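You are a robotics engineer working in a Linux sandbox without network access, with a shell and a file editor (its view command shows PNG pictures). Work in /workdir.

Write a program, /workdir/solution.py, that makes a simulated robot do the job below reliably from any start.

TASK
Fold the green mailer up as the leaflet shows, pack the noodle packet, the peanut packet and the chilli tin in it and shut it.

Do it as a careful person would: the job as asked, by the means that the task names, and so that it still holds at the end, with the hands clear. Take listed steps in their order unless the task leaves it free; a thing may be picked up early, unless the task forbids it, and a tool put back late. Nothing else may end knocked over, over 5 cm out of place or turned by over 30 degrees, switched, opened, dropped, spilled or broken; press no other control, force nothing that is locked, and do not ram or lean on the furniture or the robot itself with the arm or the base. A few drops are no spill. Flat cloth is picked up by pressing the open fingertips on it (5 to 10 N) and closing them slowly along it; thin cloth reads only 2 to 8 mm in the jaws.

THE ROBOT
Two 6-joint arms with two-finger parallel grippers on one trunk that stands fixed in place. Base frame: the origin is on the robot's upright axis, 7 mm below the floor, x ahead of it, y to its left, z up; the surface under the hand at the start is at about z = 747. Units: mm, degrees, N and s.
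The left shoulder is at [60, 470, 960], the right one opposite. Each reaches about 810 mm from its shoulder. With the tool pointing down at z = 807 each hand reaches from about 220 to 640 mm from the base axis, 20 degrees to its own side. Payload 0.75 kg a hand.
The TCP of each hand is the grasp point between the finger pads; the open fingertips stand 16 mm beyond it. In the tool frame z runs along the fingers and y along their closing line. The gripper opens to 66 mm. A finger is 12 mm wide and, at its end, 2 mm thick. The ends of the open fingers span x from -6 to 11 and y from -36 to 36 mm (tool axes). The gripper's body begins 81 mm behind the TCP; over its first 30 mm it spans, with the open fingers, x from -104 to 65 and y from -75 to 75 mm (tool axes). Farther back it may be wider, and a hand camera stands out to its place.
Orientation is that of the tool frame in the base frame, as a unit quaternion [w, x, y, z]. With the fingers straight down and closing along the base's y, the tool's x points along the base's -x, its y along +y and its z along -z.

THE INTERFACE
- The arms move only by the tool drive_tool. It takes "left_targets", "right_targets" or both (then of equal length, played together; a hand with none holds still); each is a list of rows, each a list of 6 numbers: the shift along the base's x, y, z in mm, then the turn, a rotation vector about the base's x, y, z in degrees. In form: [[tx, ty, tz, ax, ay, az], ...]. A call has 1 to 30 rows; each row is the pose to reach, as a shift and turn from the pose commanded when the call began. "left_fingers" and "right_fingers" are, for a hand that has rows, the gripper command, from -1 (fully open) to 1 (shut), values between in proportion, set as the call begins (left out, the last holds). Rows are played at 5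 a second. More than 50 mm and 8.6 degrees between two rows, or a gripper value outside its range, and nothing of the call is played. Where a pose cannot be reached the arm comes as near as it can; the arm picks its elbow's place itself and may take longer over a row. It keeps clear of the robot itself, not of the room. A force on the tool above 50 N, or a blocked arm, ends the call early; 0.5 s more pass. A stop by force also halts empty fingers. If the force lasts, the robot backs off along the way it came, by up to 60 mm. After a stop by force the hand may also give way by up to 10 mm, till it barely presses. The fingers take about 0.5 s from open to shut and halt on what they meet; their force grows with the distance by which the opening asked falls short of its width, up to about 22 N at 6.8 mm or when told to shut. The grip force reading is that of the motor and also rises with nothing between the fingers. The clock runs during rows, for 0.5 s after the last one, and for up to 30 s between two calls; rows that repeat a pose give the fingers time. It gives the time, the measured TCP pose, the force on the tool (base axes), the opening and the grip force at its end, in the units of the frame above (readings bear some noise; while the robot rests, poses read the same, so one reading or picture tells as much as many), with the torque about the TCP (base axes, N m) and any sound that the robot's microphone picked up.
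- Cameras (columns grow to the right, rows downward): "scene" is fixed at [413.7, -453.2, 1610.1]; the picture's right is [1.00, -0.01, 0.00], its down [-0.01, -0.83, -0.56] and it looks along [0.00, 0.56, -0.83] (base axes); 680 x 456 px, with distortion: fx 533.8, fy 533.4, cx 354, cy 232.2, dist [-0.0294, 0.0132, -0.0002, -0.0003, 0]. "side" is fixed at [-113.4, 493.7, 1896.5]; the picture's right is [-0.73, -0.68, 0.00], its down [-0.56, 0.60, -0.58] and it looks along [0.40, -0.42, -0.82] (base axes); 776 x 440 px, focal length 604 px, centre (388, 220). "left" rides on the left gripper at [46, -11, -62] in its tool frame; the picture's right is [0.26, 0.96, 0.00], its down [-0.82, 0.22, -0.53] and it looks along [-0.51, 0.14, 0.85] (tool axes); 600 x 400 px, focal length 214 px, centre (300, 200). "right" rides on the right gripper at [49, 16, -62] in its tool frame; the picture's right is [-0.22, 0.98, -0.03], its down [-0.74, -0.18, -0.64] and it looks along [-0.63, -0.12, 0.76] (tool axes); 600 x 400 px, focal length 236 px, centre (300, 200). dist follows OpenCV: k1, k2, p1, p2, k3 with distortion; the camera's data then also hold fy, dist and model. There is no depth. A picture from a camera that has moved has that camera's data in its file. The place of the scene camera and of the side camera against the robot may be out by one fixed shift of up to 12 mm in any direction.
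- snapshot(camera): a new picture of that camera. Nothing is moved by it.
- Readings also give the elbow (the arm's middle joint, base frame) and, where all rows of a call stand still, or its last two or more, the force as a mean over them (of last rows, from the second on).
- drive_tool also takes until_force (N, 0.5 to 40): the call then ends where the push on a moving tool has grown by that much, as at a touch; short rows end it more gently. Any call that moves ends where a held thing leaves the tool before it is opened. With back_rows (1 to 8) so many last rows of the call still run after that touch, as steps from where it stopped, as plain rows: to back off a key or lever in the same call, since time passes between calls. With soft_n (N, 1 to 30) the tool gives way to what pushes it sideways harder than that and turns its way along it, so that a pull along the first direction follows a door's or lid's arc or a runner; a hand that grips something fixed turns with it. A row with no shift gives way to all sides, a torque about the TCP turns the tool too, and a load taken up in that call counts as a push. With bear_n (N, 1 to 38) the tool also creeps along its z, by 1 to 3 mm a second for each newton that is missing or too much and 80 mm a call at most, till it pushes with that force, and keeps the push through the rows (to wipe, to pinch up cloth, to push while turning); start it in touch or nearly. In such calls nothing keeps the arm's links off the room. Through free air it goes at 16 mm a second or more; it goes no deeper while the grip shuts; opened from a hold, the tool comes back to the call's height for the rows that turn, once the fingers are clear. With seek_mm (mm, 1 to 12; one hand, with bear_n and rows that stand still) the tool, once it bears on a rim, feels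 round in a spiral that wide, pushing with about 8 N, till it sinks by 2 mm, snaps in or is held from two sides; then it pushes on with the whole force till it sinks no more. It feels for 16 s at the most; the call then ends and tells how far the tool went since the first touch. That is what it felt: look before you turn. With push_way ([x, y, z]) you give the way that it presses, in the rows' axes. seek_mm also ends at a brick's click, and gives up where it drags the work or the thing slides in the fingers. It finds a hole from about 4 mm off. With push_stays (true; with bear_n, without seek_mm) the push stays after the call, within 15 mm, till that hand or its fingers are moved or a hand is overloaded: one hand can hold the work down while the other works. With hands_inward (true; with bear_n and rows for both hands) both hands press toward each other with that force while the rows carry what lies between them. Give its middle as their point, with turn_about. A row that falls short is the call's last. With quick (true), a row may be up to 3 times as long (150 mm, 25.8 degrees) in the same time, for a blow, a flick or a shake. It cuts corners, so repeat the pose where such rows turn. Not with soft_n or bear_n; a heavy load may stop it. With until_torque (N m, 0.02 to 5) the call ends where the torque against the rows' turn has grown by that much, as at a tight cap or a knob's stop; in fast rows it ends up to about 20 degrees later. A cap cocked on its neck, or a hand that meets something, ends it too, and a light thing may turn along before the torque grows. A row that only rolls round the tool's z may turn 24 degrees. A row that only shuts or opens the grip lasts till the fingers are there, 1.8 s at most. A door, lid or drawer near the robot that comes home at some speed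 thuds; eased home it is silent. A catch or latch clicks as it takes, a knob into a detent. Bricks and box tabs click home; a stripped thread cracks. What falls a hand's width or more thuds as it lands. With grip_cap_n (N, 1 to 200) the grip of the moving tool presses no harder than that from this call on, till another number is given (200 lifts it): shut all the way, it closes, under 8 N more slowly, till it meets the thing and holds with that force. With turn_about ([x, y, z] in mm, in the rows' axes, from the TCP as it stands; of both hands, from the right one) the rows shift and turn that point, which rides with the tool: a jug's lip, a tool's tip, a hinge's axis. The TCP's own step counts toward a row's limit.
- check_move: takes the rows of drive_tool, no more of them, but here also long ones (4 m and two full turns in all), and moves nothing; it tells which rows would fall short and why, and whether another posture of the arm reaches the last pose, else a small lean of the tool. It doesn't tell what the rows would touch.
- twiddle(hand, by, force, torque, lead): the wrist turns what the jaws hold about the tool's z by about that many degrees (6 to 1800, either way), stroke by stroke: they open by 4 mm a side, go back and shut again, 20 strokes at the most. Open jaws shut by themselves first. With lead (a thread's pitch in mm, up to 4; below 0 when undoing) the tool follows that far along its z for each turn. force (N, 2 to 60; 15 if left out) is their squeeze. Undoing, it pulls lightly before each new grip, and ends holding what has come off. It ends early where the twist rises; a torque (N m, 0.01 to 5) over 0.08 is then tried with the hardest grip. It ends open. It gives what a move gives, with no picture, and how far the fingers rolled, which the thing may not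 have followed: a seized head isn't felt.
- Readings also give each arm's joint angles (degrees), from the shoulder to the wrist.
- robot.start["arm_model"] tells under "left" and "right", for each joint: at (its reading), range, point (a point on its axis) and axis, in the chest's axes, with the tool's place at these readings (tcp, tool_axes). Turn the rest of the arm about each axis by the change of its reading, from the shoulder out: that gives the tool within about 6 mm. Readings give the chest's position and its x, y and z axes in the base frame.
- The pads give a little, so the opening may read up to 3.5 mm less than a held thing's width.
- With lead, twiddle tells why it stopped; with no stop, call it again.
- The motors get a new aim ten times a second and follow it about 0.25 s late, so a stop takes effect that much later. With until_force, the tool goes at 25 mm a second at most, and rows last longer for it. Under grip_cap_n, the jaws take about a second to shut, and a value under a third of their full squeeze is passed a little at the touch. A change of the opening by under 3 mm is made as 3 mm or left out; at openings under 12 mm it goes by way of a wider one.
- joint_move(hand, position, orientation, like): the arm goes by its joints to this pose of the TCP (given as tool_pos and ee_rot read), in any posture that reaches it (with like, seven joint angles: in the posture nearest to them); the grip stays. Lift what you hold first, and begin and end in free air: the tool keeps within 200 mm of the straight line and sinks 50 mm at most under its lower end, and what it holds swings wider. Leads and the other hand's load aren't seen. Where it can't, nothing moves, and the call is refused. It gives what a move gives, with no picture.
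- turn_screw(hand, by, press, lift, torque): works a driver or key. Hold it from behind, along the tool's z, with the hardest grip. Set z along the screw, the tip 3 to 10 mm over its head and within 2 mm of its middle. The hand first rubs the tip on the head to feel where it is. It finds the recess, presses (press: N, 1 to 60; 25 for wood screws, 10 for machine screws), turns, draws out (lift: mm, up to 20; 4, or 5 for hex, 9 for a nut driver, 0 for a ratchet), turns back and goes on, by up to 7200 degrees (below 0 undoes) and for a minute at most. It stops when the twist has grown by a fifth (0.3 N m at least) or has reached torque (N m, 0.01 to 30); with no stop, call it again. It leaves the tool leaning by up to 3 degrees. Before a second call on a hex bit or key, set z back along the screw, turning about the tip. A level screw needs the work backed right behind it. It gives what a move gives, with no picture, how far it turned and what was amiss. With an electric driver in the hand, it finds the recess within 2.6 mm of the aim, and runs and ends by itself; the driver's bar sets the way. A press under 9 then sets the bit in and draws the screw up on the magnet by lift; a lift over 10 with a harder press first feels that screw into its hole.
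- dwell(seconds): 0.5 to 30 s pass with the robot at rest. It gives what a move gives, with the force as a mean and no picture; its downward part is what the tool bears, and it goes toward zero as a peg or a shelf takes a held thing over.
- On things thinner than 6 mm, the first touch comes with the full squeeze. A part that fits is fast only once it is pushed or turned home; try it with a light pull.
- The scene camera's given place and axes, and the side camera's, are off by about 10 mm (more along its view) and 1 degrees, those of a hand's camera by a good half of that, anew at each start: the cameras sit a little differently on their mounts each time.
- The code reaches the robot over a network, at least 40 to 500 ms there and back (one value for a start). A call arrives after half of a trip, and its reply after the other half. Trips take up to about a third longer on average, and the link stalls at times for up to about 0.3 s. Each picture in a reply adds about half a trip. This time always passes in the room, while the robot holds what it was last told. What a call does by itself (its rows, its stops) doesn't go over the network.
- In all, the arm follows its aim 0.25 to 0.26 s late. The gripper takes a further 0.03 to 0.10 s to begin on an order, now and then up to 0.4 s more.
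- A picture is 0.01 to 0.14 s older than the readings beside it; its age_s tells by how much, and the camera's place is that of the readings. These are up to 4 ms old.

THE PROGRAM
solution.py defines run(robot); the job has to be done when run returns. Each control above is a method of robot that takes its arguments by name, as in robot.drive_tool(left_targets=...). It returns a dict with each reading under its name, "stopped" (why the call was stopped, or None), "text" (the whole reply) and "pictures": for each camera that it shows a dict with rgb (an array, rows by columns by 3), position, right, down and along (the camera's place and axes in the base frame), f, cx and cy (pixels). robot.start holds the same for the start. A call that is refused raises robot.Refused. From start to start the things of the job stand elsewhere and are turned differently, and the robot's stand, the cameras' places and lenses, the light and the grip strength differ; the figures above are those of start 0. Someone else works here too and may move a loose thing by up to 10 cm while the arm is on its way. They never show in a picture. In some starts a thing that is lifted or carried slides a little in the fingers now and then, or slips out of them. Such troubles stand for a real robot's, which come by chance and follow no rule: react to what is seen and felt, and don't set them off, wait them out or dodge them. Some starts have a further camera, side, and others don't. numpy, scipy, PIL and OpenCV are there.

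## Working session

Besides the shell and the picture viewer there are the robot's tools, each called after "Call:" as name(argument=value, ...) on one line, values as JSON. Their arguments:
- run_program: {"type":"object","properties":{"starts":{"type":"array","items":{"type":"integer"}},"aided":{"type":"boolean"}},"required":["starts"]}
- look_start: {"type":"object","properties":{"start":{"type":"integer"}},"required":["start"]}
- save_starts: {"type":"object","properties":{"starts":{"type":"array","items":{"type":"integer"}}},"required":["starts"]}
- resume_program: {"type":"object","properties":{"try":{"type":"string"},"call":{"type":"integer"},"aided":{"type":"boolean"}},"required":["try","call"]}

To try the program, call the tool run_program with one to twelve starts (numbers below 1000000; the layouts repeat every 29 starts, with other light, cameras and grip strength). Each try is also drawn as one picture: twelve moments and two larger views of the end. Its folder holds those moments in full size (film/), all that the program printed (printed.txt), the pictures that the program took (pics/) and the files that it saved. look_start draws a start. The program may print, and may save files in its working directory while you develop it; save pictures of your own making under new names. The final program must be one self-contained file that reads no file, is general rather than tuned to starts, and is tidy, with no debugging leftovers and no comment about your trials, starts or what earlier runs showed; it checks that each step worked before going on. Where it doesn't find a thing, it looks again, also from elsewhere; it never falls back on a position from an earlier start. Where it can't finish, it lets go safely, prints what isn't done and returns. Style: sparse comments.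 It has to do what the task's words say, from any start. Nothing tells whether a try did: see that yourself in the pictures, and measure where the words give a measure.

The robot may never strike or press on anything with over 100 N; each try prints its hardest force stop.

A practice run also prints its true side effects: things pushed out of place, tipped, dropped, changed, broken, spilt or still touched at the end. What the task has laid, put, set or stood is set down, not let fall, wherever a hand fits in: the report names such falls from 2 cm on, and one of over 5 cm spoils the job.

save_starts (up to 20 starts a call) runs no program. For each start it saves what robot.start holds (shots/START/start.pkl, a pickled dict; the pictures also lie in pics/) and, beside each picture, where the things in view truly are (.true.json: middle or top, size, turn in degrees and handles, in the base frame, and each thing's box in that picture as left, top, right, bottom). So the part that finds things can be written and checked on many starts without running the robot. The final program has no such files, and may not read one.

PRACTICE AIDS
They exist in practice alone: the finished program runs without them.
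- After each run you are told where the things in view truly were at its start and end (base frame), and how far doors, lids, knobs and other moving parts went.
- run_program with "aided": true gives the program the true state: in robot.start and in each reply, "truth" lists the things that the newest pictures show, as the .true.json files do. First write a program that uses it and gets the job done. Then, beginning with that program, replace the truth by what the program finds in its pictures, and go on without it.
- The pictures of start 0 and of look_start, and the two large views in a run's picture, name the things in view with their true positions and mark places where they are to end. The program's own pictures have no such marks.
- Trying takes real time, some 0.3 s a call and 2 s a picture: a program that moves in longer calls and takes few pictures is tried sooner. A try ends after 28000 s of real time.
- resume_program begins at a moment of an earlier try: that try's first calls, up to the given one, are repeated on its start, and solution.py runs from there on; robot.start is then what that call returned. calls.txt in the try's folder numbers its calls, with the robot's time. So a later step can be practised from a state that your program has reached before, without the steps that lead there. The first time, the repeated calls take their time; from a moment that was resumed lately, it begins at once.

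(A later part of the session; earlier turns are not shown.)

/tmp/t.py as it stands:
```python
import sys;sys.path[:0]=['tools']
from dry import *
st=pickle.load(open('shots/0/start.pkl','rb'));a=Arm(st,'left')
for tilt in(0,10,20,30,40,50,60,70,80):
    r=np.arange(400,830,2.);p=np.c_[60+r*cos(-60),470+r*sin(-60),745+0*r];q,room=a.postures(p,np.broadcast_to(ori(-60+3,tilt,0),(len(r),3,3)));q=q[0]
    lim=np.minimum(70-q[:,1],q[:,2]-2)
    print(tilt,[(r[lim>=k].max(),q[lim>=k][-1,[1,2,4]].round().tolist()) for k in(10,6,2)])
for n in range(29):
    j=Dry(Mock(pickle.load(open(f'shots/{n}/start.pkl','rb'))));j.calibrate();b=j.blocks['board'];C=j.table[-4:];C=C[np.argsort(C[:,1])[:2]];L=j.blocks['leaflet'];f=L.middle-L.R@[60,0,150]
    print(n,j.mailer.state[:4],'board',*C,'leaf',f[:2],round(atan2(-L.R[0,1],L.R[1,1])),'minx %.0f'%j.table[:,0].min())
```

```bash
cd /workdir && cat src/1_arms.py src/2_model.py
```

```text
"""Folds the green mailer, packs the three goods in it and shuts it.

Units are mm, degrees and N. The mailer's frame has its origin in the middle of the base panel,
u toward the lid and v to the left. A hand's pose is that of its shut fingertips.
"""
import re
from collections import namedtuple
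from contextlib import suppress
from itertools import product

import cv2
import numpy as np
from scipy.signal import fftconvolve
from scipy.spatial import cKDTree
from scipy.spatial.distance import cdist
from scipy.spatial.transform import Rotation

X, Y, Z = np.eye(3)
U, V = X, Y
SIGN = {"left": 1, "right": -1}
OTHER = {"left": "right", "right": "left"}
Pose = namedtuple("Pose", "p R push", defaults=(np.zeros(6),))


class Stuck(Exception):
    """A step cannot go on."""


def sin(deg):
    return np.sin(np.radians(deg))


def cos(deg):
    return np.cos(np.radians(deg))


def atan2(y, x):
    return np.degrees(np.arctan2(y, x))


def norm(v):
    return np.linalg.norm(v, axis=-1)


def unit(v):
    return v / (norm(v)[..., None] + 1e-12)


def rot(axis, deg):
    x, y, z = axis
    K = np.array([[0, -z, y], [z, 0, -x], [-y, x, 0]], float)
    a = np.radians(deg)[..., None, None]
    return np.eye(3) + np.sin(a) * K + (1 - np.cos(a)) * (K @ K)


def turned(R, v):
    return (R @ np.asarray(v)[..., None])[..., 0]


def expm(deg):
    return rot(unit(deg), norm(deg))


def logm(R):
    return Rotation.from_matrix(R).as_rotvec(degrees=True)


def ori(azimuth, tilt, roll):
    """Fingers tilted from straight down toward an azimuth; at roll 0 they close on a level line."""
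    return rot(Z, azimuth) @ rot(Y, -tilt) @ rot(Z, roll) @ np.diag([-1.0, 1, -1])


def touch(point, R, finger=0, force=(0, 0, 0)):
    """The pose in which the fingertip that is `finger` mm along the closing line pushes on a point."""
    lever = R[:, 1] * finger
    return Pose(np.asarray(point, float) - lever, R, np.r_[force, np.cross(lever, force)])


def between(a, b, step, turn):
    w = logm(b.R @ a.R.T)
    n = int(max(1, np.ceil(norm(b.p - a.p) / step), np.ceil(norm(w) / turn)))
    return [Pose(a.p + (b.p - a.p) * k, expm(w * k) @ a.R, a.push + (b.push - a.push) * k)
            for k in np.arange(1, n + 1) / n]


# ---------------------------------------------------------------- arms

JOINTS = [0, 1, 3, 4, 5, 6]
TIP = np.array([3.5, 0.0, 15.5])
STIFFNESS = np.radians([70e3, 175e3, 240e3, 60e3, 135e3, 14e3])
FRICTION = np.array([0.26, 0.66, 0.42, 0.2, 0.15, 0.35])
SAG = np.array([[0, 3.6, 0, 0, 0, 0], [0, 1.45, 1.8, 0, 0, 0], [0, 0.9, 0.9, 2.6, 1.9, 0], [0, 0, 0, 0, 0, -1.8]])

# Balls (x, y, z, radius) about the TCP that cover a finger and the rest of the hand.
FINGER = np.array([(3.5, 1, 11, 5), (3.5, 2, 1, 8), (-2, 5, -12, 9), (9, 5, -12, 9), (-6, 10, -28, 12),
                   (13, 10, -28, 12), (-9, 15, -46, 16), (16, 15, -46, 16), (-7, 20, -65, 18), (14, 20, -65, 18)])
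PALM = np.array([(x, y, -88, 19) for x in (-9, 22) for y in range(-60, 61, 30)]
                + [(-92, 0, -108, 24), (-92, 0, -130, 24), (-70, 0, -108, 24), (-50, 0, -128, 26)]
                + [(0, 0, z, 38) for z in (-130, -165, -200)])


class Chain:
    """The kinematics of one arm; every method takes arrays of postures or poses too."""

    def __init__(self, start, side):
        model = start["arm_model"][side]
        origin = np.array(start["chest position"])
        self.at = np.array(model["at"])[JOINTS]
        self.low, self.high = np.array(model["range"])[JOINTS].T
        self.points = np.array(model["point"])[JOINTS] + origin
        self.axes = unit(np.array(model["axis"])[JOINTS])
        self.tcp = np.array(model["tcp"]) + origin
        self.R = Rotation.from_matrix(np.array(model["tool_axes"]).T).as_matrix()
        tcp, self.level, points, axes = self.fk(np.array([0, 0, 90.0, 0, 0, 0]))
        self.shoulder = points[1]
        self.upper, self.fore = points[2] - points[1], points[4] - points[2]
        self.length = norm(self.upper) + norm(self.fore)
        self.hand = (tcp - points[4]) @ self.level
        self.signs = np.sign(axes[range(6), [2, 1, 1, 0, 1, 0]])

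    def fk(self, q):
        """The TCP's place and axes, and a point on each joint's axis and its direction."""
        R, t = np.broadcast_to(np.eye(3), q.shape[:-1] + (3, 3)), np.zeros(3)
        points, axes = [], []
        for j, (point, axis) in enumerate(zip(self.points, self.axes)):
            points.append(R @ point + t)
            axes.append(R @ axis)
            R = R @ rot(axis, q[..., j] - self.at[j])
            t = points[-1] - R @ point
        return R @ self.tcp + t, R @ self.R, np.stack(points, -2), np.stack(axes, -2)

    def steps(self, a, b):
        """How many rows it takes from one posture to another."""
        ends = [Pose(*self.fk(q)[:2]) for q in (a, b)]
        return max(len(between(*ends, 45, 8)), int(abs(b[3] - a[3]) / 7) + 1)

    def ik(self, p, R):
        """Both postures of the wrist, along the first axis."""
        w = p - R @ self.hand - self.shoulder
        a, b, c = norm(self.upper), norm(self.fore), norm(w)
        yaw, rise = atan2(w[..., 1], w[..., 0]), np.arcsin(w[..., 2] / c)
        upper = rise + np.arccos(np.clip((a * a + c * c - b * b) / (2 * a * c), -1, 1))
        fore = rise - np.arccos(np.clip((b * b + c * c - a * a) / (2 * b * c), -1, 1))
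        lift = atan2(self.upper[2], self.upper[0]) - np.degrees(upper)
        pitch = atan2(self.fore[2], self.fore[0]) - np.degrees(fore)
        M = np.swapaxes(rot(Z, yaw) @ rot(Y, pitch), -1, -2) @ R @ self.level.T
        bend = np.degrees(np.arccos(np.clip(M[..., 0, 0], -1, 1)))
        return self.signs * np.array([
            np.stack([yaw, lift, 90 + pitch - lift, atan2(s * M[..., 1, 0], -s * M[..., 2, 0]), s * bend,
                      atan2(s * M[..., 0, 1], s * M[..., 0, 2])], -1) for s in (1, -1)])


class Arm:
    """One arm with its joint offsets, sag, friction and give."""

    def __init__(self, start, side):
        self.side = side
        self.chain = Chain(start, side)
        self.offset = np.zeros(6)
        self.carried = np.zeros((0, 4))
        self.overloads = 0
        self.read(start)
        self.rest()
        p, R = self.chain.fk(self.q)[:2]
        self.lens = (np.array(start["pictures"][side]["position"]) - p) @ R

    def read(self, reply):
        rounded = np.array(reply[self.side + "_joint angles"])[JOINTS]
        p, _, points, axes = self.chain.fk(rounded)
        J = np.radians(np.cross(axes, p - points)).T
        self.q = rounded + J.T @ np.linalg.solve(J @ J.T + np.eye(3), reply[self.side + "_tool_pos"] - p)
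        self.width, self.felt = reply[self.side + "_width"], norm(reply[self.side + "_contact_force"])

    def note(self, state):
        self.q_aim, self.q_cmd, self.lead, self.push = state

    def rest(self):
        self.note((self.q, self.q - self.sag(self.q), np.zeros(6), np.zeros(6)))

    def pinches(self):
        return 0.5 < self.width < 25

    def wrist(self):
        return int(self.q[4] * self.chain.signs[4] < 0)

    def sag(self, q):
        p, R, points, axes = self.chain.fk(q)
        links = [points[2] - points[1], points[4] - points[2], p - points[4], 100 * R[:, 0]]
        return np.sum(np.cross(links, -1e-3 * Z) @ axes.T * SAG, 0)

    def give(self, q, push):
        p, R, points, axes = self.chain.fk(q)
        return (np.cross(axes, p + R @ TIP - points) @ push[:3] + axes @ push[3:]) / STIFFNESS

    def digs(self, q, way):
        """Whether the drag on a fingertip that slides along the table wedges it against the table."""
        p, R, points, axes = self.chain.fk(q)
        lever = np.cross(axes, p + R @ TIP - points)
        return lever[:, 2] / STIFFNESS @ lever @ (way - 0.02 * Z) > 0

    def load(self):
        """The force with which the hand pushes, from how far its joints trail their aims."""
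        p, R, points, axes = self.chain.fk(self.q)
        lever = np.cross(axes, p + R @ TIP - points) / (STIFFNESS * FRICTION)[:, None]
        trail = self.q_aim + self.give(self.q_aim, self.push) - self.q
        return np.linalg.lstsq(lever, trail / FRICTION, rcond=None)[0]

    def tip_at(self, q):
        p, R = self.chain.fk(q + self.offset)[:2]
        return Pose(p + R @ TIP, R)

    def pose(self):
        return self.tip_at(self.q)

    def aim(self):
        return self.tip_at(self.q_aim)._replace(push=self.push)

    def postures(self, p, R):
        return self.chain.ik(p - R @ TIP, R) - self.offset

    def ease(self, p, R):
        """For each posture of the wrist, the joint path through the poses and its room to the joints' limits."""
        q = np.unwrap(self.postures(p, R), period=360, axis=-2)
        room = np.minimum(q - self.chain.low, self.chain.high - q).min(-2)
        rolls = np.maximum(room[..., [3, 5]].min(-1), (12 - 1.5 * np.abs(q[..., 4]).min(-1)).clip(-10))
        reach = self.chain.length - norm(p - R @ (TIP + self.chain.hand) - self.chain.shoulder).max(-1)
        return q, np.minimum(np.minimum(rolls, reach / 2), room[..., [0, 1, 2, 4]].min(-1))

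    def solve(self, pose, near, may_roll=True):
        """The posture for a pose; at gimbal lock or a joint's limit the hand's direction gives way a little."""
        limits = self.chain.low + 1.5, self.chain.high - 1.5
        q, stiff, rest = near.clip(*limits), np.full(6, 0.05), near
        for _ in range(6):
            p, R, points, axes = self.chain.fk(q + self.offset)
            tip, inside = p + R @ TIP, q.clip(*limits)
            stiff, rest = np.where(q == inside, stiff, 30), np.where(q == inside, rest, inside)
            J = np.vstack([np.radians(np.cross(axes, tip - points)).T, axes.T, np.diag(stiff)])
            error = np.r_[pose.p - tip, logm(pose.R @ R.T), stiff * (rest - q)]
            q = q + np.linalg.lstsq(J, error, rcond=None)[0].clip(-15, 15)
        if norm(error[:6]) > 7 and abs(q[4]) < 10 and may_roll:
            return self.solve(pose, min(self.postures(pose.p, pose.R), key=lambda exact: norm(exact - near)), False)
        if norm(error[:6]) > 9:
            raise Stuck(f"the {self.side} hand does not reach {np.round(pose.p)}")
        return q

    def follow(self, poses):
        """The joint path through the poses that goes on from the present posture."""
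        path = [(self.q_aim, self.push)]
        for pose in poses:
            path.append((self.solve(pose, path[-1][0]), pose.push))
        return path[1:]

    def commands(self, path):
        """Motor aims that lead each joint by its friction and hold it up against its sag."""
        out, lead = [], self.lead
        at = self.q_aim + self.give(self.q_aim, self.push) if self.push.any() else self.q
        for q, push in path:
            free = q + self.give(q, push)
            moves = np.abs(free - at) > 0.04
            lead, at = np.where(moves, np.sign(free - at), lead), np.where(moves, free, at)
            out.append((q, (free - self.sag(q) + lead * FRICTION).clip(self.chain.low + 0.3, self.chain.high - 0.3), lead, push))
        return out

    def balls(self, q, width=None):
        """Middles and radii of balls that cover the fingers, the hand, its load and the arm."""
        p, R, points, _ = self.chain.fk(q + self.offset)
        finger = FINGER + [0, (self.width if width is None else width) / 2, 0, 0]
        hand = np.vstack([finger, finger * [1, -1, 1, 1], PALM, [*self.lens - 8 * Z, 25], self.carried])
        shares = np.linspace(0, 0.84, 6)[:, None]
        links = [points[..., [a], :] * (1 - shares) + points[..., [b], :] * shares for a, b in ((2, 4), (2, 1))]
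        middles = [p[..., None, :] + hand[:, :3] @ np.swapaxes(R, -1, -2), links[0], links[1][..., 1:4, :]]
        return np.concatenate(middles, -2), np.r_[hand[:, 3], np.full(9, 48.0)]


class Body:
    """Drives both arms along joint paths."""

    def __init__(self, robot):
        self.robot = robot
        self.arms = {side: Arm(robot.start, side) for side in SIGN}
        self.clicks = 0

    def take(self, reply):
        self.clicks += str(reply.get("heard")).count("click")
        for arm in self.arms.values():
            arm.read(reply)
        return reply

    def swing(self, side, q, push=np.zeros(6)):
        """Goes to a posture on a straight line in joint space."""
        arm = self.arms[side]
        state = arm.commands([(q, push)])[0]
        p, R = arm.chain.fk(state[1])[:2]
        try:
            reply = self.take(self.robot.joint_move(
                hand=side, position=p.tolist(), like=np.insert(state[1], 2, 0).tolist(),
                orientation=np.roll(Rotation.from_matrix(R).as_quat(), 1).tolist()))
        except self.robot.Refused:
            return self.play({side: [(k, push) for k in np.linspace(arm.q_aim, q, int(norm(q - arm.q_aim) / 4) + 2)]})
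        if reply["stopped"]:
            for arm in self.arms.values():
                arm.rest()
            raise Stuck(f"the {side} arm met something")
        arm.note(state)

    def rows(self, paths):
        """For each row and hand the state that it leads to, in steps that the robot's solver can follow."""
        count = max(map(len, paths.values()))
        plans = {s: self.arms[s].commands(path + path[-1:] * (count - len(path))) for s, path in paths.items()}
        rows, last = [], {s: self.arms[s].q_cmd for s in plans}
        for i in range(count):
            goals = {s: plan[i][1] for s, plan in plans.items()}
            parts = max(self.arms[s].chain.steps(last[s], goals[s]) for s in plans)
            for k in np.arange(1, parts + 1) / parts:
                rows.append({s: (plan[i][0], last[s] + k * (goals[s] - last[s]), *plan[i][2:]) for s, plan in plans.items()})
            last = goals
        return rows

    def drive(self, rows, **args):
        """Plays rows in one call; tells how many were played and what ended it early."""
        for s in rows[0]:
            p, R = self.arms[s].chain.fk(np.array([self.arms[s].q_cmd] + [row[s][1] for row in rows]))[:2]
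            args[s + "_targets"] = np.c_[p[1:] - p[0], logm(R[1:] @ R[0].T)].tolist()
        try:
            reply = self.take(self.robot.drive_tool(**args))
        except self.robot.Refused as refusal:
            raise Stuck(refusal) from None
        stopped = reply["stopped"] or "".join(reply[key] for key in reply if "out of reach" in key)
        played = int(re.findall(r"\d+|$", stopped)[0] or 1) if stopped else len(rows)
        for s, state in rows[:played][-1].items():
            self.arms[s].note(state)
        for s in self.arms if reply["stopped"] else rows[0] if stopped else ():
            self.arms[s].rest()
            self.arms[s].overloads += f"{s} hand): the force" in stopped
        return played, stopped

    def play(self, paths, widths=None, cap=None):
        """Plays joint paths, a row a point; the jaws go to `widths` with at most the force `cap`."""
        rows, halts = self.rows(paths), 0
        still = {s: [(arm.q_aim, arm.push)] for s, arm in self.arms.items()}
        args = {s + "_fingers": float(np.clip(1 - w / 33, -1, 1)) for s, w in (widths or {}).items()}
        if args:
            args["grip_cap_n"] = cap or 200
        while rows:
            played, stopped = self.drive(rows[:30], **args)
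            last, rows, args, halts = rows[-1:], rows[played:], {}, halts + bool(stopped)
            if halts > 3 or stopped and not re.search("left the tool|from this posture", stopped):
                raise Stuck(stopped)
            if stopped:
                rows = self.rows({**still, **{s: [row[s][::3] for row in rows or last] for s in last[0]}})
# ---------------------------------------------------------------- the mailer and the room

CARD = 3.2
HALF_U, HALF_V, WALL, LID = 56.5, 93.3, 63.0, 109.2
PLATFORM_X, PLATFORM_Z = 183, 839
LEAFLET_LEAN = 28
TABLE, BOARD, THICK, CLUTTER = 741, 8.5, 17.5, 30
Panel = namedtuple("Panel", "parent pivot way outline")


def dieline():
    """Each panel with a point on its crease, the way it lies from there and its outline on the flat blank."""
    def across(half):
        return half + [(u, -v) for u, v in half[::-1]]

    panels = {
        "base": (None, 0, U, across([(-56.5, 93.3), (56.5, 93.3)])),
        "front": ("base", 56.5, -U, across([(-56.5, 90.5), (-119.4, 90.5), (-119.4, 11), (-111.6, 8), (-108.6, 2)])),
        "back": ("base", 56.5, U, across([(56.5, 90.5), (119.5, 90.5)])),
        "lid": ("back", 119.5, U, across([(119.5, 83), (229.7, 83)])),
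        "tuck": ("lid", 228.7, U, across([(228.7, 77.4), (266, 77.4), (276.5, 74.2), (283, 67.7), (286.3, 58)])),
    }
    ear = [(59.5, 90), (58, 138), (61, 142.1), (101.3, 142.4), (115.9, 117), (117.4, 90)]
    wing = [(122, 82), (124, 93), (132.2, 106.8), (146.6, 121.3), (168.3, 136.1), (203.8, 136.1), (223, 82)]
    for side, s in SIGN.items():
        for name, parent, crease, outline in (
                ("outer", "base", 93.3, [(-58, 93.3), (-58, 157), (58, 157), (58, 93.3)]),
                ("top", side + " outer", 156.3, [(-53.6, 156.3), (-53.6, 163.2), (53.6, 163.2), (53.6, 156.3)]),
                ("inner", side + " top", 163.2, [(-53.6, 163.2), (-50.7, 224.6), (50.7, 224.6), (53.6, 163.2)]),
                ("front ear", "front", 90, [(-u, v) for u, v in ear]),
                ("back ear", "back", 90, ear),
                ("wing", "lid", 82, wing)):
            panels[f"{side} {name}"] = (parent, crease, s * V, [(u, s * v) for u, v in outline])
    return {name: Panel(parent, crease * way, way, np.c_[outline, np.zeros(len(outline))])
            for name, (parent, crease, way, outline) in panels.items()}


PANELS = dieline()
STATE = ["x", "y", "z", "yaw"] + list(PANELS)[1:]


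def lineage(name):
    return [name] + lineage(PANELS[name].parent) if name else STATE[:4]


def edge_samples():
    """Points along the panels' edges: the panel's number, the place, the edge's direction and its outward normal."""
    rows = []
    for i, panel in enumerate(PANELS.values()):
        ends = np.roll(panel.outline, -1, 0)
        up = unit(np.cross(panel.outline, ends).sum(0))
        for a, b in zip(panel.outline, ends):
            n = max(1, int(norm(b - a) / 5))
            rows += [np.r_[i, a + (b - a) * (k + 0.5) / n, unit(b - a), np.cross(unit(b - a), up)] for k in range(n)]
    rows = np.array(rows)
    return rows[:, 0].astype(int), rows[:, 1:4], rows[:, 4:7], rows[:, 7:]


def face_samples():
    rows = []
    for i, panel in enumerate(PANELS.values()):
        outline = panel.outline[:, :2].astype(np.float32)
        grid = product(*(np.arange(a + 5, b, 10.0) for a, b in zip(outline.min(0), outline.max(0))))
        rows += [(i, u, v, 0) for u, v in grid if cv2.pointPolygonTest(outline, (float(u), float(v)), False) > 0]
    rows = np.array(rows)
    return np.r_[rows[:, 0].astype(int), EDGE_PANEL[::2]], np.r_[rows[:, 1:], EDGE_POINT[::2]]


EDGE_PANEL, EDGE_POINT, EDGE_ALONG, EDGE_OUT = edge_samples()
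FACE_PANEL, FACE_POINT = face_samples()
MOVED_BY = np.array([[key in lineage(name) for key in STATE] for name in PANELS])


def twist(axis, point):
    """The motion of one degree about a line."""
    return np.radians(np.concatenate([axis, np.cross(point, axis)], -1))


def slide(way):
    return np.concatenate([0 * way, way], -1)


class Mailer:
    """Where the mailer is, how far each crease is folded, and how often the fold in hand has failed."""

    def __init__(self, state):
        self.state = np.r_[state, np.zeros(len(STATE) - len(state))]
        self.misses = 0

    def __getitem__(self, key):
        return self.state[STATE.index(key)]

    def __setitem__(self, key, value):
        self.state[STATE.index(key)] = value

    def fold(self, side, angles):
        for name, angle in angles.items():
            self[f"{side} {name}"] = angle

    def rise(self):
        """The back wall's angle, with the part of it that pictures tend to give to the lid."""
        return self["back"] + 0.6 * max(0, self["lid"])

    def local(self):
        return Mailer(np.r_[0, 0, 0, 0, self.state[4:]])

    def to_base(self, pose):
        R = rot(Z, self["yaw"])
        return Pose(pose.p @ R.T + self.state[:3], R @ pose.R, np.r_[R @ pose.push[:3], R @ pose.push[3:]])

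    def from_base(self, pose):
        R = rot(Z, -self["yaw"])
        return Pose(R @ (pose.p - self.state[:3]), R @ pose.R, np.r_[R @ pose.push[:3], R @ pose.push[3:]])

    def holds(self, points):
        return (np.abs((points - self.state[:3]) @ rot(Z, self["yaw"])) < [HALF_U, HALF_V, WALL]).all(-1)

    def frames(self):
        """For each panel the turn and shift that take the flat blank to the base frame."""
        frames = {"base": (rot(Z, self["yaw"]), self.state[:3])}
        for name, angle in zip(STATE[4:], self.state[4:]):
            parent, pivot, way, _ = PANELS[name]
            R, t = frames[parent]
            folded = R @ rot((way[1], -way[0], 0), angle)
            frames[name] = (folded, t + (R - folded) @ pivot)
        return [np.array(part) for part in zip(*frames.values())]

    def twists(self):
        """How each entry of the state moves the panels that hang on it."""
        R, t = self.frames()
        pivots, ways = (np.array([panel[k] for panel in PANELS.values()]) for k in (1, 2))
        creases = twist(turned(R, np.cross(ways, Z)), turned(R, pivots) + t)
        return np.vstack([slide(np.eye(3)), twist(Z, self.state[:3]), creases[1:]])

    def cloud(self):
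        R, t = self.frames()
        return turned(R[FACE_PANEL], FACE_POINT) + t[FACE_PANEL]


class Block(namedtuple("Block", "middle R half")):
    def distance(self, points):
        out = np.abs((points - self.middle) @ self.R) - self.half
        return norm(np.maximum(out, 0)) + np.minimum(out.max(-1), 0)


PLATFORM = Block(np.array([PLATFORM_X - 300, 0, PLATFORM_Z - 30]), np.eye(3), np.array([300, 700, 30]))
MAST = Block(np.array([-100, 0, 1300]), np.eye(3), np.array([190, 150, 500]))
SPACE = Block(np.array([330, 0, 900]), np.eye(3), np.array([530, 680, 550]))
```

```bash
cd /workdir && cat src/5_cell.py; cat tools/build.py; ls src dev tools; cat dev/tail.py 2>/dev/null | head -150
```

```text
# ---------------------------------------------------------------- looking and getting about

PARKED = {side: np.array([340, 440 * s, 960]) for side, s in SIGN.items()}


def key_poses(moves):
    """A few poses that stand for the moves, as arrays."""
    kept = moves[0].poses[:1]
    for move in moves:
        for pose in move.poses:
            if norm(pose.p - kept[-1].p) + 2 * norm(logm(pose.R.T @ kept[-1].R)) > (4 if pose is move.poses[-1] else 24):
                kept += between(kept[-1], pose, 60, 16)
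    return Pose(np.array([pose.p for pose in kept]), np.array([pose.R for pose in kept]))


class Cell(Body):
    """The robot with what it has seen on the table."""

    def __init__(self, robot):
        super().__init__(robot)
        self.cameras = {name: Camera(self.arms.get(name)) for name in robot.start["pictures"]}
        self.first = {name: View(self.cameras[name], data) for name, data in robot.start["pictures"].items()}
        self.fixed = [name for name in self.cameras if name not in self.arms]
        self.mailer = None
        self.table = None
        self.blocks = {"platform": PLATFORM, "mast": MAST}
        self.sightings = {}
        self.margin = 45
        self.rng = np.random.default_rng(0)

    def snapshot(self, name):
        return self.robot.snapshot(camera=name)["pictures"][name]

    def view(self, name):
        view = View(self.cameras[name], self.snapshot(name))
        for arm in self.arms.values():
            if arm.side != name:
                view.hide(*arm.balls(arm.q))
        return view

    def gauge(self, side):
        """A function of postures that gives the arm's balls and their gaps to table, other arm, card and things."""
        arm, other, card = self.arms[side], self.arms[OTHER[side]], self.mailer.cloud()
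        raised, (others, sizes) = cKDTree(card[card[:, 2] > self.mailer["z"] + 6]), other.balls(other.q)

        def gaps(q, width=None):
            middles, radii = arm.balls(q, width)
            distances = [np.minimum(middles[..., 2] - self.mailer["z"] - CLUTTER, -SPACE.distance(middles)),
                         (cdist(middles.reshape(-1, 3), others) - sizes).min(1).reshape(middles.shape[:-1]),
                         raised.query(middles, distance_upper_bound=120)[0].clip(0, 120) - CARD]
            return middles, np.stack(distances + [b.distance(middles) for b in self.blocks.values()], -1) - radii[:, None]
        return gaps

    def waypoint(self, arm, ends):
        """A random posture: one of the ends drawn back, or a scattered mix of both."""
        if self.rng.random() < 0.4:
            q = ends[self.rng.integers(2)]
            p, R, _ = arm.tip_at(q)
            away = self.rng.random(3) ** 2 @ [250 * Z, -120 * R[:, 2], 150 * SIGN[arm.side] * Y]
            q = min(arm.postures(p + away, R), key=lambda near: norm(near - q))
        else:
            shares = self.rng.uniform(-0.5, 1.5, 2).clip(0, 1).repeat(3)
            q = ends[0] + shares * (ends[1] - ends[0]) + self.rng.normal(size=6) * self.rng.uniform(3, 35)
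        q = q.clip(arm.chain.low + 8, arm.chain.high - 8)
        x, y, z = arm.chain.fk(q)[0]
        return q if 120 < x < 720 and abs(y) < 580 and z < 1200 and q[2] < 160 else self.waypoint(arm, ends)

    def route(self, side, goal, direct=True):
        """Postures that lead to the goal clear of everything; near either end its own gaps are enough."""
        arm, gaps = self.arms[side], self.gauge(side)
        ends = [gaps(q) for q in (arm.q, goal)]

        def advance(a, b):
            q = np.linspace(a, b, int(np.abs(b - a) @ [0.5, 0.5, 0.4, 0.2, 0.2, 0.1]) + 3)
            middles, gap = gaps(q)
            need = np.min([g - 4 + 0.2 * norm(middles - m)[..., None] for m, g in ends], 0)
            free = (gap >= np.minimum(need, self.margin)).all((1, 2))
            return b if free.all() else q[int(0.7 * free.argmin())]

        def shortened(path):
            if len(path) == 1:
                return []
            k = next(k for k in range(len(path) - 1, 0, -1) if k == 1 or advance(path[0], path[k]) is path[k])
            return [path[k]] + shortened(path[k:])

        if direct and advance(arm.q, goal) is goal:
            return [goal]
        trees, found = ([[arm.q]], [[goal]]), []
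        for i in range(600):
            target, paths = self.waypoint(arm, (arm.q, goal)), {}
            for k in (i % 2, 1 - i % 2):
                paths[k] = min(trees[k], key=lambda path: norm(path[-1] - target))
                reached, target = target, advance(paths[k][-1], target)
                if norm(target - paths[k][-1]) > 3:
                    trees[k].append(paths[k] + [target])
            if reached is target:
                path = paths[0] + [target] + paths[1][::-1]
                found.append(shortened(path) if direct else path[1:2] + shortened(path[1:]))
            if found and i > 40:
                return min(found, key=lambda path: np.sum(norm(np.diff([arm.q] + path, axis=0)) + 40))
        raise Stuck(f"the {side} arm has no free way")

    def travel(self, side, goal, tries=3):
        arm = self.arms[side]
        try:
            stops = self.route(side, goal, tries == 3)
            while stops:
                tips = arm.chain.fk(np.linspace(arm.q_aim, stops[0], 9))[0]
                if norm(tips - np.linspace(tips[0], tips[-1], 9)).max() > 130 or tips[:, 2].min() < tips[::8, 2].min() - 25:
                    stops.insert(0, (arm.q_aim + stops[0]) / 2)
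                else:
                    self.swing(side, stops.pop(0))
        except Stuck:
            if tries == 1:
                raise
            self.travel(side, goal, tries - 1)

    def park(self, side):
        q = self.arms[side].postures(PARKED[side], ori(0, 0, 0))
        q = q[np.abs(q[:, 3]).argmin()]
        if norm(q - self.arms[side].q) > 5:
            self.travel(side, q)

    def viewpoints(self, side, target, heights, slant, aside=(14, 14), count=900):
        """Free postures in which a hand's camera has the target in the part of its picture beside the fingers."""
        arm, view = self.arms[side], self.first[side]
        tip = arm.tip_at(view.q)
        at = target + np.c_[self.rng.uniform(-slant, slant, (count, 2)), np.ones(count)] * self.rng.uniform(*heights, (count, 1))
        along = unit(target - at)
        right = unit(np.cross(self.rng.normal(size=(count, 3)), along))
        R = np.stack([right, np.cross(along, right), along], 2) @ rot(X, -self.rng.uniform(*aside, count)) @ view.R.T @ tip.R
        q, room = arm.ease((at + R @ tip.R.T @ (tip.p - view.p))[:, None], R[:, None])
        q = q[(room > 12) & (R[:, 2, 2] < -0.35) & (np.abs(q[..., 0, 0]) < 95), 0]
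        middles, gaps = self.gauge(side)(q)
        p, R = arm.chain.fk(q)[:2]
        lens = (p + R @ arm.lens)[:, None]
        behind_arm = np.sum(unit(middles[:, -9:] - lens) * unit(target - lens), 2).max(1) > cos(55)
        return q[(gaps.min((1, 2)) > self.margin) & ~behind_arm]

    def telling_postures(self, side, count):
        """The postures whose pictures of the blank tell most about an arm's joint offsets."""
        arm, view = self.arms[side], self.first[side]
        middle = self.mailer.to_base(touch((50, 20 * SIGN[side], 0), np.eye(3))).p
        postures = self.viewpoints(side, middle, (140, 300), 0.8)
        p, R, points, axes = arm.chain.fk(postures + arm.offset)
        lens, own = (p + R @ arm.lens)[:, None], np.swapaxes(R, 1, 2)
        blank = np.broadcast_to(self.mailer.twists()[:4], (len(p), 4, 6))
        T = np.concatenate([twist(axes, points), slide(own), twist(own, lens), blank], 1)
        blur = (norm(lens - middle)[..., None] / 220) ** 1.5
        J = np.concatenate([T[..., :3] / 0.003, (T[..., 3:] + np.cross(T[..., :3], lens)) / blur], 2)
        gains, known, chosen = J @ np.swapaxes(J, 1, 2), np.diag(np.r_[view.camera.spread, 9, 9, 9, 2] ** -2.0), []
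        for _ in range(min(count, len(p))):
            worth = np.linalg.slogdet(known + gains)[1]
            worth[chosen] = -np.inf
            chosen.append(worth.argmax())
            known = known + gains[chosen[-1]]
        return list(postures[chosen])

    def first_sight(self, views):
        """Finds the blank, the leaflet and the board, and corrects the cameras roughly."""
        fixed = [view for view in views if not view.camera.arm]
        self.mailer = find_blank(fixed, TABLE) or find_blank(views, TABLE) or self.mailer
        if not self.mailer:
            raise Stuck("the mailer is not in sight")
        frames = self.mailer.frames()
        for view in views:
            def cover(offset):
                view.camera.fix[:6] = offset
                view.place()
                return view.cover(*frames)
            if view.camera.arm:
                cover(climb(cover, view.camera.fix[:6].copy(), [0, 0, 0, 4, 4, 4], 3))
        self.adjust(views, (20, 12, 8, 5, 3, 3))

    def adjust(self, views, reaches):
        spread = np.r_[30, 30, 8, 5, np.zeros(len(STATE) - 4)]
        agree = fit(views, self.mailer, spread, reaches, self.cameras.values())[0]
        wide = [view for view in views if view.p[2] > self.mailer["z"] + 300]
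        for name, find in (("leaflet", find_leaflet), ("board", find_board)):
            block = find(wide, self.mailer["z"] - CARD / 2)
            if block:
                self.blocks[name] = block
        return agree

    def calibrate(self):
        """Learns the errors of arms and cameras from pictures of the flat blank."""
        views = list(self.first.values())
        for attempt in range(3):
            if attempt:
                self.step_back("right")
                views = [self.view(name) for name in self.cameras]
            self.first_sight(views)
            self.park("left")
            for side in ("right", "left"):
                arm, postures = self.arms[side], self.telling_postures(side, 8)
                while postures:
                    postures.sort(key=lambda q: norm(q - arm.q))
                    self.travel(side, postures.pop(0))
                    views.append(self.view(side))
                self.park(side)
            same, changed = np.sum([self.view(name).agreement(*self.mailer.frames()) for name in self.fixed], 0)
            if changed < 0.06 * same + 10:
                break
        if np.median(self.adjust(views, (30, 20, 12, 8, 5, 3, 3))) < 60 or not {"leaflet", "board"} <= set(self.blocks):
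            raise Stuck("the cameras do not show the table well enough")
        self.seek(GOODS, GOODS)
        self.survey()

    def survey(self):
        """Notes how near the table surely comes, from the board on it and the blank, which may jut over its edge."""
        board, y = self.blocks["board"], np.arange(-900, 901, 30)
        corners = oblong(*2 * board.half[:2]) @ board.R[:2, :2].T + board.middle[:2]
        lying = np.vstack([self.mailer.cloud()[:, :2] + (30, 0), corners - (10, 0)])
        self.table = y, (lying[:, :1] + 0.1 * np.abs(lying[:, 1:] - y)).min(0)
        self.margin = 22

    def overhang(self, points):
        return np.interp(points[..., 1], *self.table) - points[..., 0]

    def step_back(self, side):
        """Takes a hand to where it sees the mailer well and hides little of it."""
        arm, middle = self.arms[side], self.mailer.state[:3] + 50 * Z
        postures = self.viewpoints(side, middle, (220, 320), 1.1)
        balls, cost = arm.balls(postures)[0] - middle, norm(postures - arm.q)
        for name in self.fixed:
            cost += 2 * (220 - norm(np.cross(balls, unit(self.first[name].p - middle))).min(1)).clip(0)
        self.travel(side, postures[cost.argmin()]) if len(postures) else self.park(side)

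    def look(self, *creases, again=True):
        """Finds the mailer again, and measures the named creases and the walls that still spring."""
        high = [side for side, arm in self.arms.items() if arm.pose().p[2] > self.mailer["z"] + 150]
        views = [self.view(name) for name in self.fixed + high]
        seen, share, doubt = locate(views, self.mailer, creases)
        if doubt > 1 or share < 0.75:
            views += [self.view(side) for side in SIGN if side not in high]
            seen, share, _ = locate(views, self.mailer, creases)
        for enough in (0.72, 0.62, 0.55):
            if share < enough:
                seen, share = max((seen, share), locate(views, self.mailer, creases, self.rng)[:2], key=lambda k: k[1])
        parked = [side for side, arm in self.arms.items() if norm(arm.pose().p - PARKED[side]) < 40]
        if share < 0.6 and parked and again:
            for side in parked:
                self.step_back(side)
            return self.look(*creases, again=False)
        if share < 0.5:
            raise Stuck("the mailer does not look as it should")
        self.mailer.state[:] = seen.state

    def spot(self, view, good, middle, reach, least):
        """Looks for a good on table, board and the mailer's floor; where it was before, half the likeness will do."""
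        grid = np.insert(level_grid(middle[:2] - reach, middle[:2] + reach, 2), 2, self.mailer["z"] - CARD / 2, 2)
        grid[..., 2] += THICK + BOARD * (self.blocks["board"].distance(grid) < 0) + CARD * self.mailer.holds(grid)
        block, score = find_good(view, good, grid, 2)
        before = self.sightings.get(good.name)
        if score > (least / 2 if before and norm(before.middle - block.middle) < 6 else least):
            self.blocks[good.name] = self.sightings[good.name] = block

    def seek(self, needed, goods):
        """Looks for the goods with the left hand's camera, from above the board and on toward the mailer."""
        for good in goods:
            self.blocks.pop(good.name, None)
        board = self.blocks["board"]
        ends = board.half[:2].max() * board.R[:, board.half[:2].argmax()] / 2
        targets = [board.middle + k for k in (0, ends, -ends, (self.mailer.state[:3] - board.middle) / 2)]
        targets = [self.sightings.get(goods[0].name, board).middle, *targets, self.mailer.state[:3]]
        for (slant, least), target in product(((0.45, 0.8), (0.9, 0.6), (0.45, 0.36)), targets):
            postures = self.viewpoints("left", target, (210, 290), slant, (0, 18))[:25]
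            if len(postures):
                self.travel("left", postures[norm(postures - self.arms["left"].q).argmin()])
                view = self.view("left")
                for good in goods:
                    self.spot(view, good, target, 280, least if good in needed and good.name not in self.blocks else 0.8)
            if all(good.name in self.blocks for good in needed):
                return
        raise Stuck(f"the {next(good.name for good in needed if good.name not in self.blocks)} is not in sight")
import glob,sys
parts=[open(f).read().rstrip('\n') for f in sorted(glob.glob('/workdir/src/[0-9]*.py'))]
code='\n\n\n'.join(parts)+'\n'
open('/workdir/dev/prog.py','w').write(code)
if len(sys.argv)>1:
    tail='' if sys.argv[1]=='final' else '\n\n'+'\n'.join(sys.argv[2:])+'\n'+open('/workdir/dev/tail.py').read()
    open('/workdir/solution.py','w').write(code+tail)
dev:
__pycache__
exp.py
fold.py
geo.py
kin.py
lab.py
lib0.py
motion.py
prog.py
shut_ok.py
steps.py
t.py
tail.py
vis.py

src:
1_arms.py
2_model.py
3_sight.py
4_moves.py
5_cell.py
6_job.py

tools:
backest.py
board.py
build.py
bundle0.py
calib1.py
calib2.py
call.py
casts.py
dry.py
ed.py
first.py
frontbench.py
fronts.py
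fseq.py
grip.py
layouts.py
leaf0.py
lids.py
log.py
lookbench.py
looks.py
low.py
map.py
mock.py
montage.py
picks.py
plan.py
prise.py
prisef.py
raw.py
rect.py
rollend.py
rollseq.py
sag.py
seat.py
series.py
spot.py
st.py
stiff.py
stiff2.py
sweep.py
tab.py
tops.py
views.py
wallbench.py
walls.py
why.py
zoom.py
import glob as _glob, pickle as _pickle, time as _time, traceback as _tb, sys as _sys
np.set_printoptions(precision=0, suppress=True, linewidth=200)
_NAMES = {'front wall': 'front', 'back wall': 'back', 'lid': 'lid', 'tuck flap': 'tuck'}
for _a in SIGN:
    for _k, _v in {'outer wall': 'outer', 'wall top': 'top', 'inner wall': 'inner', 'front ear': 'front ear', 'back ear': 'back ear', 'lid wing': 'wing'}.items():
        _NAMES[_a + ' ' + _k] = _a + ' ' + _v
_short = lambda k: k.replace('left ', 'L').replace('right ', 'R').replace('front ear', 'fe').replace('back ear', 'be')
_i = lambda v: ','.join('%.0f' % x for x in np.ravel(v)).replace('-0,', '0,')
_log = open('log.txt', 'w', buffering=1)
_print = print
def print(*a):
    _print(str(a[0])[:150]); _log.write('PRINT ' + str(a[0]) + '\n')
def _pack(o):
    if isinstance(o, Block): return ('Block', tuple(o))
    if isinstance(o, Pose): return ('Pose', tuple(o))
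    if isinstance(o, Mailer): return ('Mailer', o.state.copy())
    if isinstance(o, dict): return ('dict', {k: _pack(v) for k, v in o.items()})
    return ('', _pickle.loads(_pickle.dumps(o)))
def _unpack(t):
    k, v = t
    return Block(*v) if k == 'Block' else Pose(*v) if k == 'Pose' else Mailer(v) if k == 'Mailer' else {a: _unpack(b) for a, b in v.items()} if k == 'dict' else v
class Dev(Job):
    n0 = 0; t = 0; M = None; bias = np.zeros(4)
    def __init__(s, robot):
        s.A = {}; s.shown = {}; s.things = {}; s.saved = []
        super().__init__(robot); s.truth(robot.start)
    def n(s): return s.robot._n - 1 + s.n0
    def truth(s, r):
        s.t = r.get('time_s', s.t)
        for t in r.get('truth') or []:
            if t['name'] == 'green mailer': s.M = np.r_[t['centre'], (t['yaw'] + 270) % 360 - 180, t['tilt']]
            elif t['name'][13:] in _NAMES and 'now' in t: s.A[_NAMES[t['name'][13:]]] = t['now']
            elif 'mailer' not in t['name']: s.things[t['name'][:6]] = np.r_[t['centre'], t.get('yaw', 0), t.get('tilt', 0)]
    def news(s):
        o = ''
        for k, v in [('M', s.M), *s.A.items(), *[t for t in s.things.items() if len(t[0]) < 7 and (s.M is None or norm(t[1][:2] - s.M[:2]) > 60 or len(s.arms['left'].carried))]]:
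            if v is not None and np.abs(v - s.shown.get(k, 0)).max() >= 2: s.shown[k] = v; o += f' {_short(k)}={_i(v)}'
        return o
    def say(s, text):
        _log.write(f'#{s.n()} {s.t:.0f}s {text}{s.news()}\n')
        if s.mailer and text[0] not in '!?':
            with open('spots.pkl', 'ab') as f: _pickle.dump((s.n(), s.dump()), f)
    def peek(s):
        for c in s.cameras: s.view(c)
        s.say('PEEK ' + ' '.join(f'{_short(k)}:{s.A[k]:.0f}' for k in ('front', 'back', 'left top', 'right top') if k in s.A))
    def take(s, r):
        s.truth(r); super().take(r)
        if r.get('heard') or r.get('stopped'): s.say(f"! {r.get('heard') or ''} {r.get('stopped') or ''}")
        odd = [l for l in r['text'].split('\n') if not re.match(r'(left_|right_|head pan|time_s|chest|truth|heard|stops so far|\w+ joints allow|$)', l)]
        if odd and not r.get('stopped') and odd != s.__dict__.get('odd'): s.odd = odd; s.say('? ' + ' / '.join(odd)[:400])
        return r
    def snapshot(s, name):
        r = s.robot.snapshot(camera=name); s.truth(r); v = r['pictures'][name]
        if globals().get('KEEP', 1):
            d = dict(r['pictures'][name]); d['rgb'] = cv2.imencode('.png', np.asarray(d['rgb'], np.uint8))[1]
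            with open('views.pkl', 'ab') as f:
                _pickle.dump(dict(n=s.n(), name=name, data=d, q={h: a.q for h, a in s.arms.items()}, w={h: a.width for h, a in s.arms.items()}, fix={k: c.fix.copy() for k, c in s.cameras.items()}, cast=s.cameras[name].cast,
                                  state=s.mailer and s.mailer.state.copy(), M=s.M, A=dict(s.A), things=dict(s.things)), f)
        return v
    def hand(s, h):
        a = s.arms[h]; p = s.mailer.from_base(a.pose()).p; R = rot(Z, -s.mailer['yaw'])
        return f"{h[0]}({_i(p)}) e({_i(p - s.mailer.from_base(a.aim()).p)}) L({_i(R @ a.load())}) w{a.width:.0f}" + (f" F{a.felt:.0f}" if a.felt > 30 else "")
    def res(s, k=""):
        s.view("scene"); s.say(f"RES {k} " + " ".join("%.1f" % s.A.get(n, 0) for n in ("front", "back", "left outer", "left top", "left inner")))
    def play(s, *a, **k):
        if _sys.exc_info()[0] is s.robot.Refused: s.n0 -= 1; s.say('! refused')
        return super().play(*a, **k)
    def act(s, side, move):
        try: return super().act(side, move)
        finally: s.say('  ' + s.hand(side))
    def travel(s, side, goal, *a, **k):
        n = s.n(); super().travel(side, goal, *a, **k); s.say(f'  go{s.n() - n} ' + s.hand(side))
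    def look(s, *c, **k):
        b = s.mailer.state[:4].copy(); r = super().look(*c, **k); m = s.mailer.state[:4]
        s.say(f"look ({_i(m)}) d({_i(m - b)})" + (f" err({_i(m - s.M[:4] - s.bias)})" if s.M is not None else '') + ''.join(f" {_short(k)}:{s.mailer[k]:.0f}/{s.A.get(k, np.nan):.0f}" for k in c + tuple(k for k in ('front', 'back') if k not in c and abs(s.mailer[k] - s.A.get(k, np.nan)) > 2.5))); return r
    def crease(s, fold, *a, **k): s.say(f'CREASE {fold.name}'); return super().crease(fold, *a, **k)
    def best_place(s, *a, **k):
        r = super().best_place(*a, **k); r is None or s.say(f'PLACE ({_i(r)})'); return r
    def spot(s, view, good, *a):
        global find_good
        f = find_good; got = []; find_good = lambda *k: got.append(f(*k)) or got[0]
        try: super().spot(view, good, *a)
        finally: find_good = f
        b, score = got[0]; t = s.things.get(good.name[:6])
        s.say(f"spot {good.name[:6]} ({_i(b.middle)}) {score:.2f}" + ('' if t is None else f" err({_i(b.middle - t[:3] - s.bias[:3])},{(atan2(b.R[1, 0], b.R[0, 0]) - t[3] + 90) % 180 - 90:.0f})"))
    def calibrate(s):
        super().calibrate()
        if s.M is not None: s.bias = s.mailer.state[:4] - s.M[:4]
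        s.say('CAL bias ' + ' '.join('%.1f' % x for x in s.bias) + ''.join(f"\n   {k} " + ' '.join('%.1f' % x for x in c.fix[0 if c.arm else 6:]) for k, c in s.cameras.items()))
    def dump(s):
        own = {k: _pack(v) for k, v in s.__dict__.items() if k not in ('robot', 'arms', 'cameras', 'saved', 'n0', 'first')}
        return own, {h: {k: _pack(v) for k, v in a.__dict__.items() if k not in ('chain', 'offset')} for h, a in s.arms.items()}, {k: {a: _pack(b) for a, b in c.__dict__.items() if a != 'arm'} for k, c in s.cameras.items()}
    def load(s, d):
        s.__dict__.update({k: _unpack(v) for k, v in d[0].items()})
        for h, a in s.arms.items(): a.__dict__.update({k: _unpack(v) for k, v in d[1][h].items()})
        for k, c in s.cameras.items():
            c.fix[:] = d[2][k]['fix'][1]; c.__dict__.update({a: _unpack(b) for a, b in d[2][k].items() if a != 'fix'})
        for v in s.first.values(): v.place()
def run(robot):
    t0 = _time.time(); marks = {}; first = 0; resume = globals().get('RESUME')
    if resume:
        best = 1e9
        for d in _glob.glob(f'/workdir/runs/{resume[0]}{"" if "_" in resume[0] else "_*"}'):
            with open(d + '/spots.pkl', 'rb') as f:
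                while f.peek(1):
                    k = _pickle.load(f)
                    e = sum(norm(k[1][1][h]['q'][1] - np.array(robot.start[h + '_joint angles'])[JOINTS]) + abs(k[1][1][h]['width'][1] - robot.start[h + '_width']) / 5 for h in SIGN) + abs(k[1][0]['t'][1] - robot.start['time_s']) / 10
                    if e <= best: best, folder, spot = e, d, k
        start, marks = _pickle.load(open(folder + '/marks.pkl', 'rb'))
        now, robot.start, first = robot.start, start, resume[1]
        marks[first] = spot; _log.write(f'#{spot[0]} 0s RESUMED {folder[14:]} off {best:.1f}\n')
    if not resume and globals().get('NOSIDE') and round(robot.start['left_tool_pos'][0] * 10) % 2:
        robot.start['pictures'].pop('side', None); print('no side camera')
    job = Dev(robot)
    if resume:
        job.load(marks[first][1]); job.n0 = marks[first][0] - job.n()
        if not isinstance(job.table, tuple): job.table = (np.array([-900, 900]), np.full(2, job.table[:, 0].min() - 5))
        if 'push' not in job.__dict__ and job.holder: job.push = job.arms[job.holder].push
        marks = {k: v for k, v in marks.items() if k <= first}
    try:
        for i, (name, step) in list(enumerate(job.steps()))[first:globals().get('LAST', 99) + 1]:
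            marks[i] = job.n(), job.dump(); _pickle.dump((robot.start, marks), open('marks.pkl', 'wb'))
            job.say(f'STEP {i} {name}'); globals().get('TRY', lambda j: step())(job)
            if 'TRY' in globals(): break
        marks[i + 1] = job.n(), job.dump(); _pickle.dump((robot.start, marks), open('marks.pkl', 'wb'))
    except Stuck as e: print(f'STUCK step {i}: {e}')
    except Exception: _log.write(_tb.format_exc()); _print(_tb.format_exc()[-500:])
    if 'LAST' not in globals() and 'TRY' not in globals():
        try: job.clear_hands()
        except Exception: _log.write(_tb.format_exc())
    print(f"marks {' '.join(f'{k}:{v[0]}' for k, v in marks.items())} sim {job.t:.0f} real {_time.time() - t0:.0f}")
```

```bash
cd /workdir && cat dev/t.py; cat tools/ed.py; cat tools/lids.py; python3 tools/lids.py 167; cat tools/spot.py; cat tools/log.py
```

```text
def TRY(j):
    def rep(k):
        j.view('scene'); print(f"{k}: " + ' '.join(f"{_short(n)} {j.A[n]:.1f}" for n in ('lid','tuck','back','front','right wing')))
    def above(up, down=0, u=-25):
        return touch((u, 0, WALL + CARD / 2 + up), ori(90, 0, 0), 0, -down * Z)
    j.holder=None
    j.approach('right',[Move([above(70)],0)]); rep('before')
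    for name,hold,ups in (('fast',3,(10,60)),('slow',3,(1,2,3,5,7,10,14,20,60)),('long',60,(10,60)),('longslow',60,(1,2,3,5,7,10,14,20,60))):
        j.play_all('right',[Move([above(60)]*2+[above(10)],0,step=10),Move([above(0,d) for d in (0,4,8)+(12,)*hold],step=6)]); rep('down')
        j.play_all('right',[Move([above(u) for u in ups])]); rep(name)
F=dict(A='src/1_arms.py',O='src/2_model.py',S='src/3_sight.py',M='src/4_moves.py',C='src/5_cell.py',J='src/6_job.py',T='dev/tail.py')
def sub(f,a,b,n=1):
    f='/workdir/'+F.get(f,f);s=open(f).read();assert s.count(a)>=1,(f,a);assert n!=1 or s.count(a)==1,('many',a);open(f,'w').write(s.replace(a,b))
def cut(f,a,b,new):
    """replace from a up to (not including) b"""
    f='/workdir/'+F.get(f,f);s=open(f).read();i=s.index(a);k=s.index(b,i+1) if b else len(s);open(f,'w').write(s[:i]+new+s[k:])
A,O,S,M,C,J,T='AOSMCJT'
import sys,re,glob
for f in sorted(sum([glob.glob(f'/workdir/runs/{r}*/log.txt') for r in sys.argv[1:]],[])):
    L=open(f).read()
    if 'STEP 8' not in L:continue
    a,b=L.split('STEP 8')[:2];v=lambda k,s:[int(x) for x in re.findall(r' %s=(-?\d+)'%k,s)]
    last=lambda k,s:(v(k,s) or ['-'])[-1]
    print(f[14:-8].replace('start',''),'lid0',last('lid',a),'w',last('Lwing',a),last('Rwing',a),'tuck',last('tuck',a),*v('tuck',b),'lid',last('lid',L))
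167_108 lid0 0 w 95 95 tuck 57 112 124 121 100 97 88 97 lid 81
167_119 lid0 1 w 95 95 tuck 57 111 118 114 104 96 88 lid 91
167_120 lid0 0 w 96 96 tuck 57 112 119 103 96 88 lid 91
167_121 lid0 -1 w 95 95 tuck 57 112 118 115 98 88 lid 91
167_124 lid0 -2 w 95 95 tuck 57 114 120 101 96 88 95 lid 84
167_129 lid0 0 w 95 95 tuck 58 109 116 114 99 88 lid 91
167_132 lid0 -1 w 95 95 tuck 57 107 114 104 97 88 lid 91
167_134 lid0 -2 w 95 96 tuck 58 112 117 114 104 98 88 lid 91
167_138 lid0 -1 w 95 95 tuck 58 110 116 98 88 lid 91
167_144 lid0 0 w 95 96 tuck 57 112 119 144 80 114 122 101 97 88 100 lid 77
167_95 lid0 0 w 95 95 tuck 58 113 120 103 97 88 lid 91
"""load(RUN, n) -> Dev-like Job at that spot (offline)"""
import sys,glob,pickle;sys.path[:0]=['/workdir/dev']
import prog
from prog import *
np.set_printoptions(precision=1,suppress=True,linewidth=200)
class Mock:
    class Refused(Exception):pass
    def __init__(s,st):s.start=st
def _unpack(t):
    k, v = t
    return Block(*v) if k == 'Block' else Pose(*v) if k == 'Pose' else Mailer(v) if k == 'Mailer' else {a: _unpack(b) for a, b in v.items()} if k == 'dict' else v
def load(run,n,cls=None):
    d=glob.glob(f'/workdir/runs/{run}'+('' if '_' in run else '_*'))[0]
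    st,marks=pickle.load(open(d+'/marks.pkl','rb'));sp=None
    with open(d+'/spots.pkl','rb') as f:
        while f.peek(1):
            x=pickle.load(f)
            if x[0]<=n:sp=x
    s=(cls or Job)(Mock(st));d=sp[1]
    s.__dict__.update({k: _unpack(v) for k, v in d[0].items()})
    for h, a in s.arms.items(): a.__dict__.update({k: _unpack(v) for k, v in d[1][h].items()})
    for k, c in s.cameras.items():
        c.fix[:] = d[2][k]['fix'][1]; c.__dict__.update({a: _unpack(b) for a, b in d[2][k].items() if a != 'fix'})
    for v in s.first.values(): v.place()
    return s
def mark(run,k,cls=None):
    d=glob.glob(f'/workdir/runs/{run}'+('' if '_' in run else '_*'))[0]
    st,marks=pickle.load(open(d+'/marks.pkl','rb'))
    s=(cls or Job)(Mock(st));d=marks[k][1]
    s.__dict__.update({k: _unpack(v) for k, v in d[0].items()})
    for h, a in s.arms.items(): a.__dict__.update({k: _unpack(v) for k, v in d[1][h].items()})
    for k, c in s.cameras.items():
        c.fix[:] = d[2][k]['fix'][1]; c.__dict__.update({a: _unpack(b) for a, b in d[2][k].items() if a != 'fix'})
    for v in s.first.values(): v.place()
    return s
"""tools/log.py RUN [from] [to] [level]: level 0 = headings, prints and crease looks; 1 = + lines with truth news; 2 = all"""
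import sys,glob,re
a=sys.argv[1:]+[None]*3
for d in sorted(glob.glob(f'/workdir/runs/{a[0]}' + ('' if '_' in a[0] else '_*'))):
    lo,hi,lv=int(a[1] or 0),int(a[2] or 9999),int(a[3] or 0);n=0;out=[]
    for l in open(d+'/log.txt'):
        m=re.match(r'#(\d+) \d+s +(.*)',l)
        if m:n=int(m[1]);l=m[2]
        l=l.strip()
        if not lo<=n<=hi:continue
        e=re.search(r'err\((.*?)\)',l);bad=e and max(abs(float(x)) for x in e[1].split(','))>2
        if lv==0:
            if l.startswith('look'):
                k=re.findall(r'\S+:\S+/\S+',l)
                if k or bad:out.append(f"#{n} "+' '.join(k+[e[0]]*bool(bad)))
            elif l.startswith(('PRINT','!','RES')) or not m and not l.startswith(('scene','side','left','right')):out.append(f'#{n} '+l[:130])
        elif lv==2 or '=' in l or bad or l[0].isupper() or l[0]=='!' or ':' in l or not m:
            out.append(f'{n} '+re.sub(r' (d|err)\(-?[01],-?[01],-?[01],-?[01]\)','',l)[:170])
    print(d.split('/')[-1],(' | ' if lv==0 else '\n').join(out))
```

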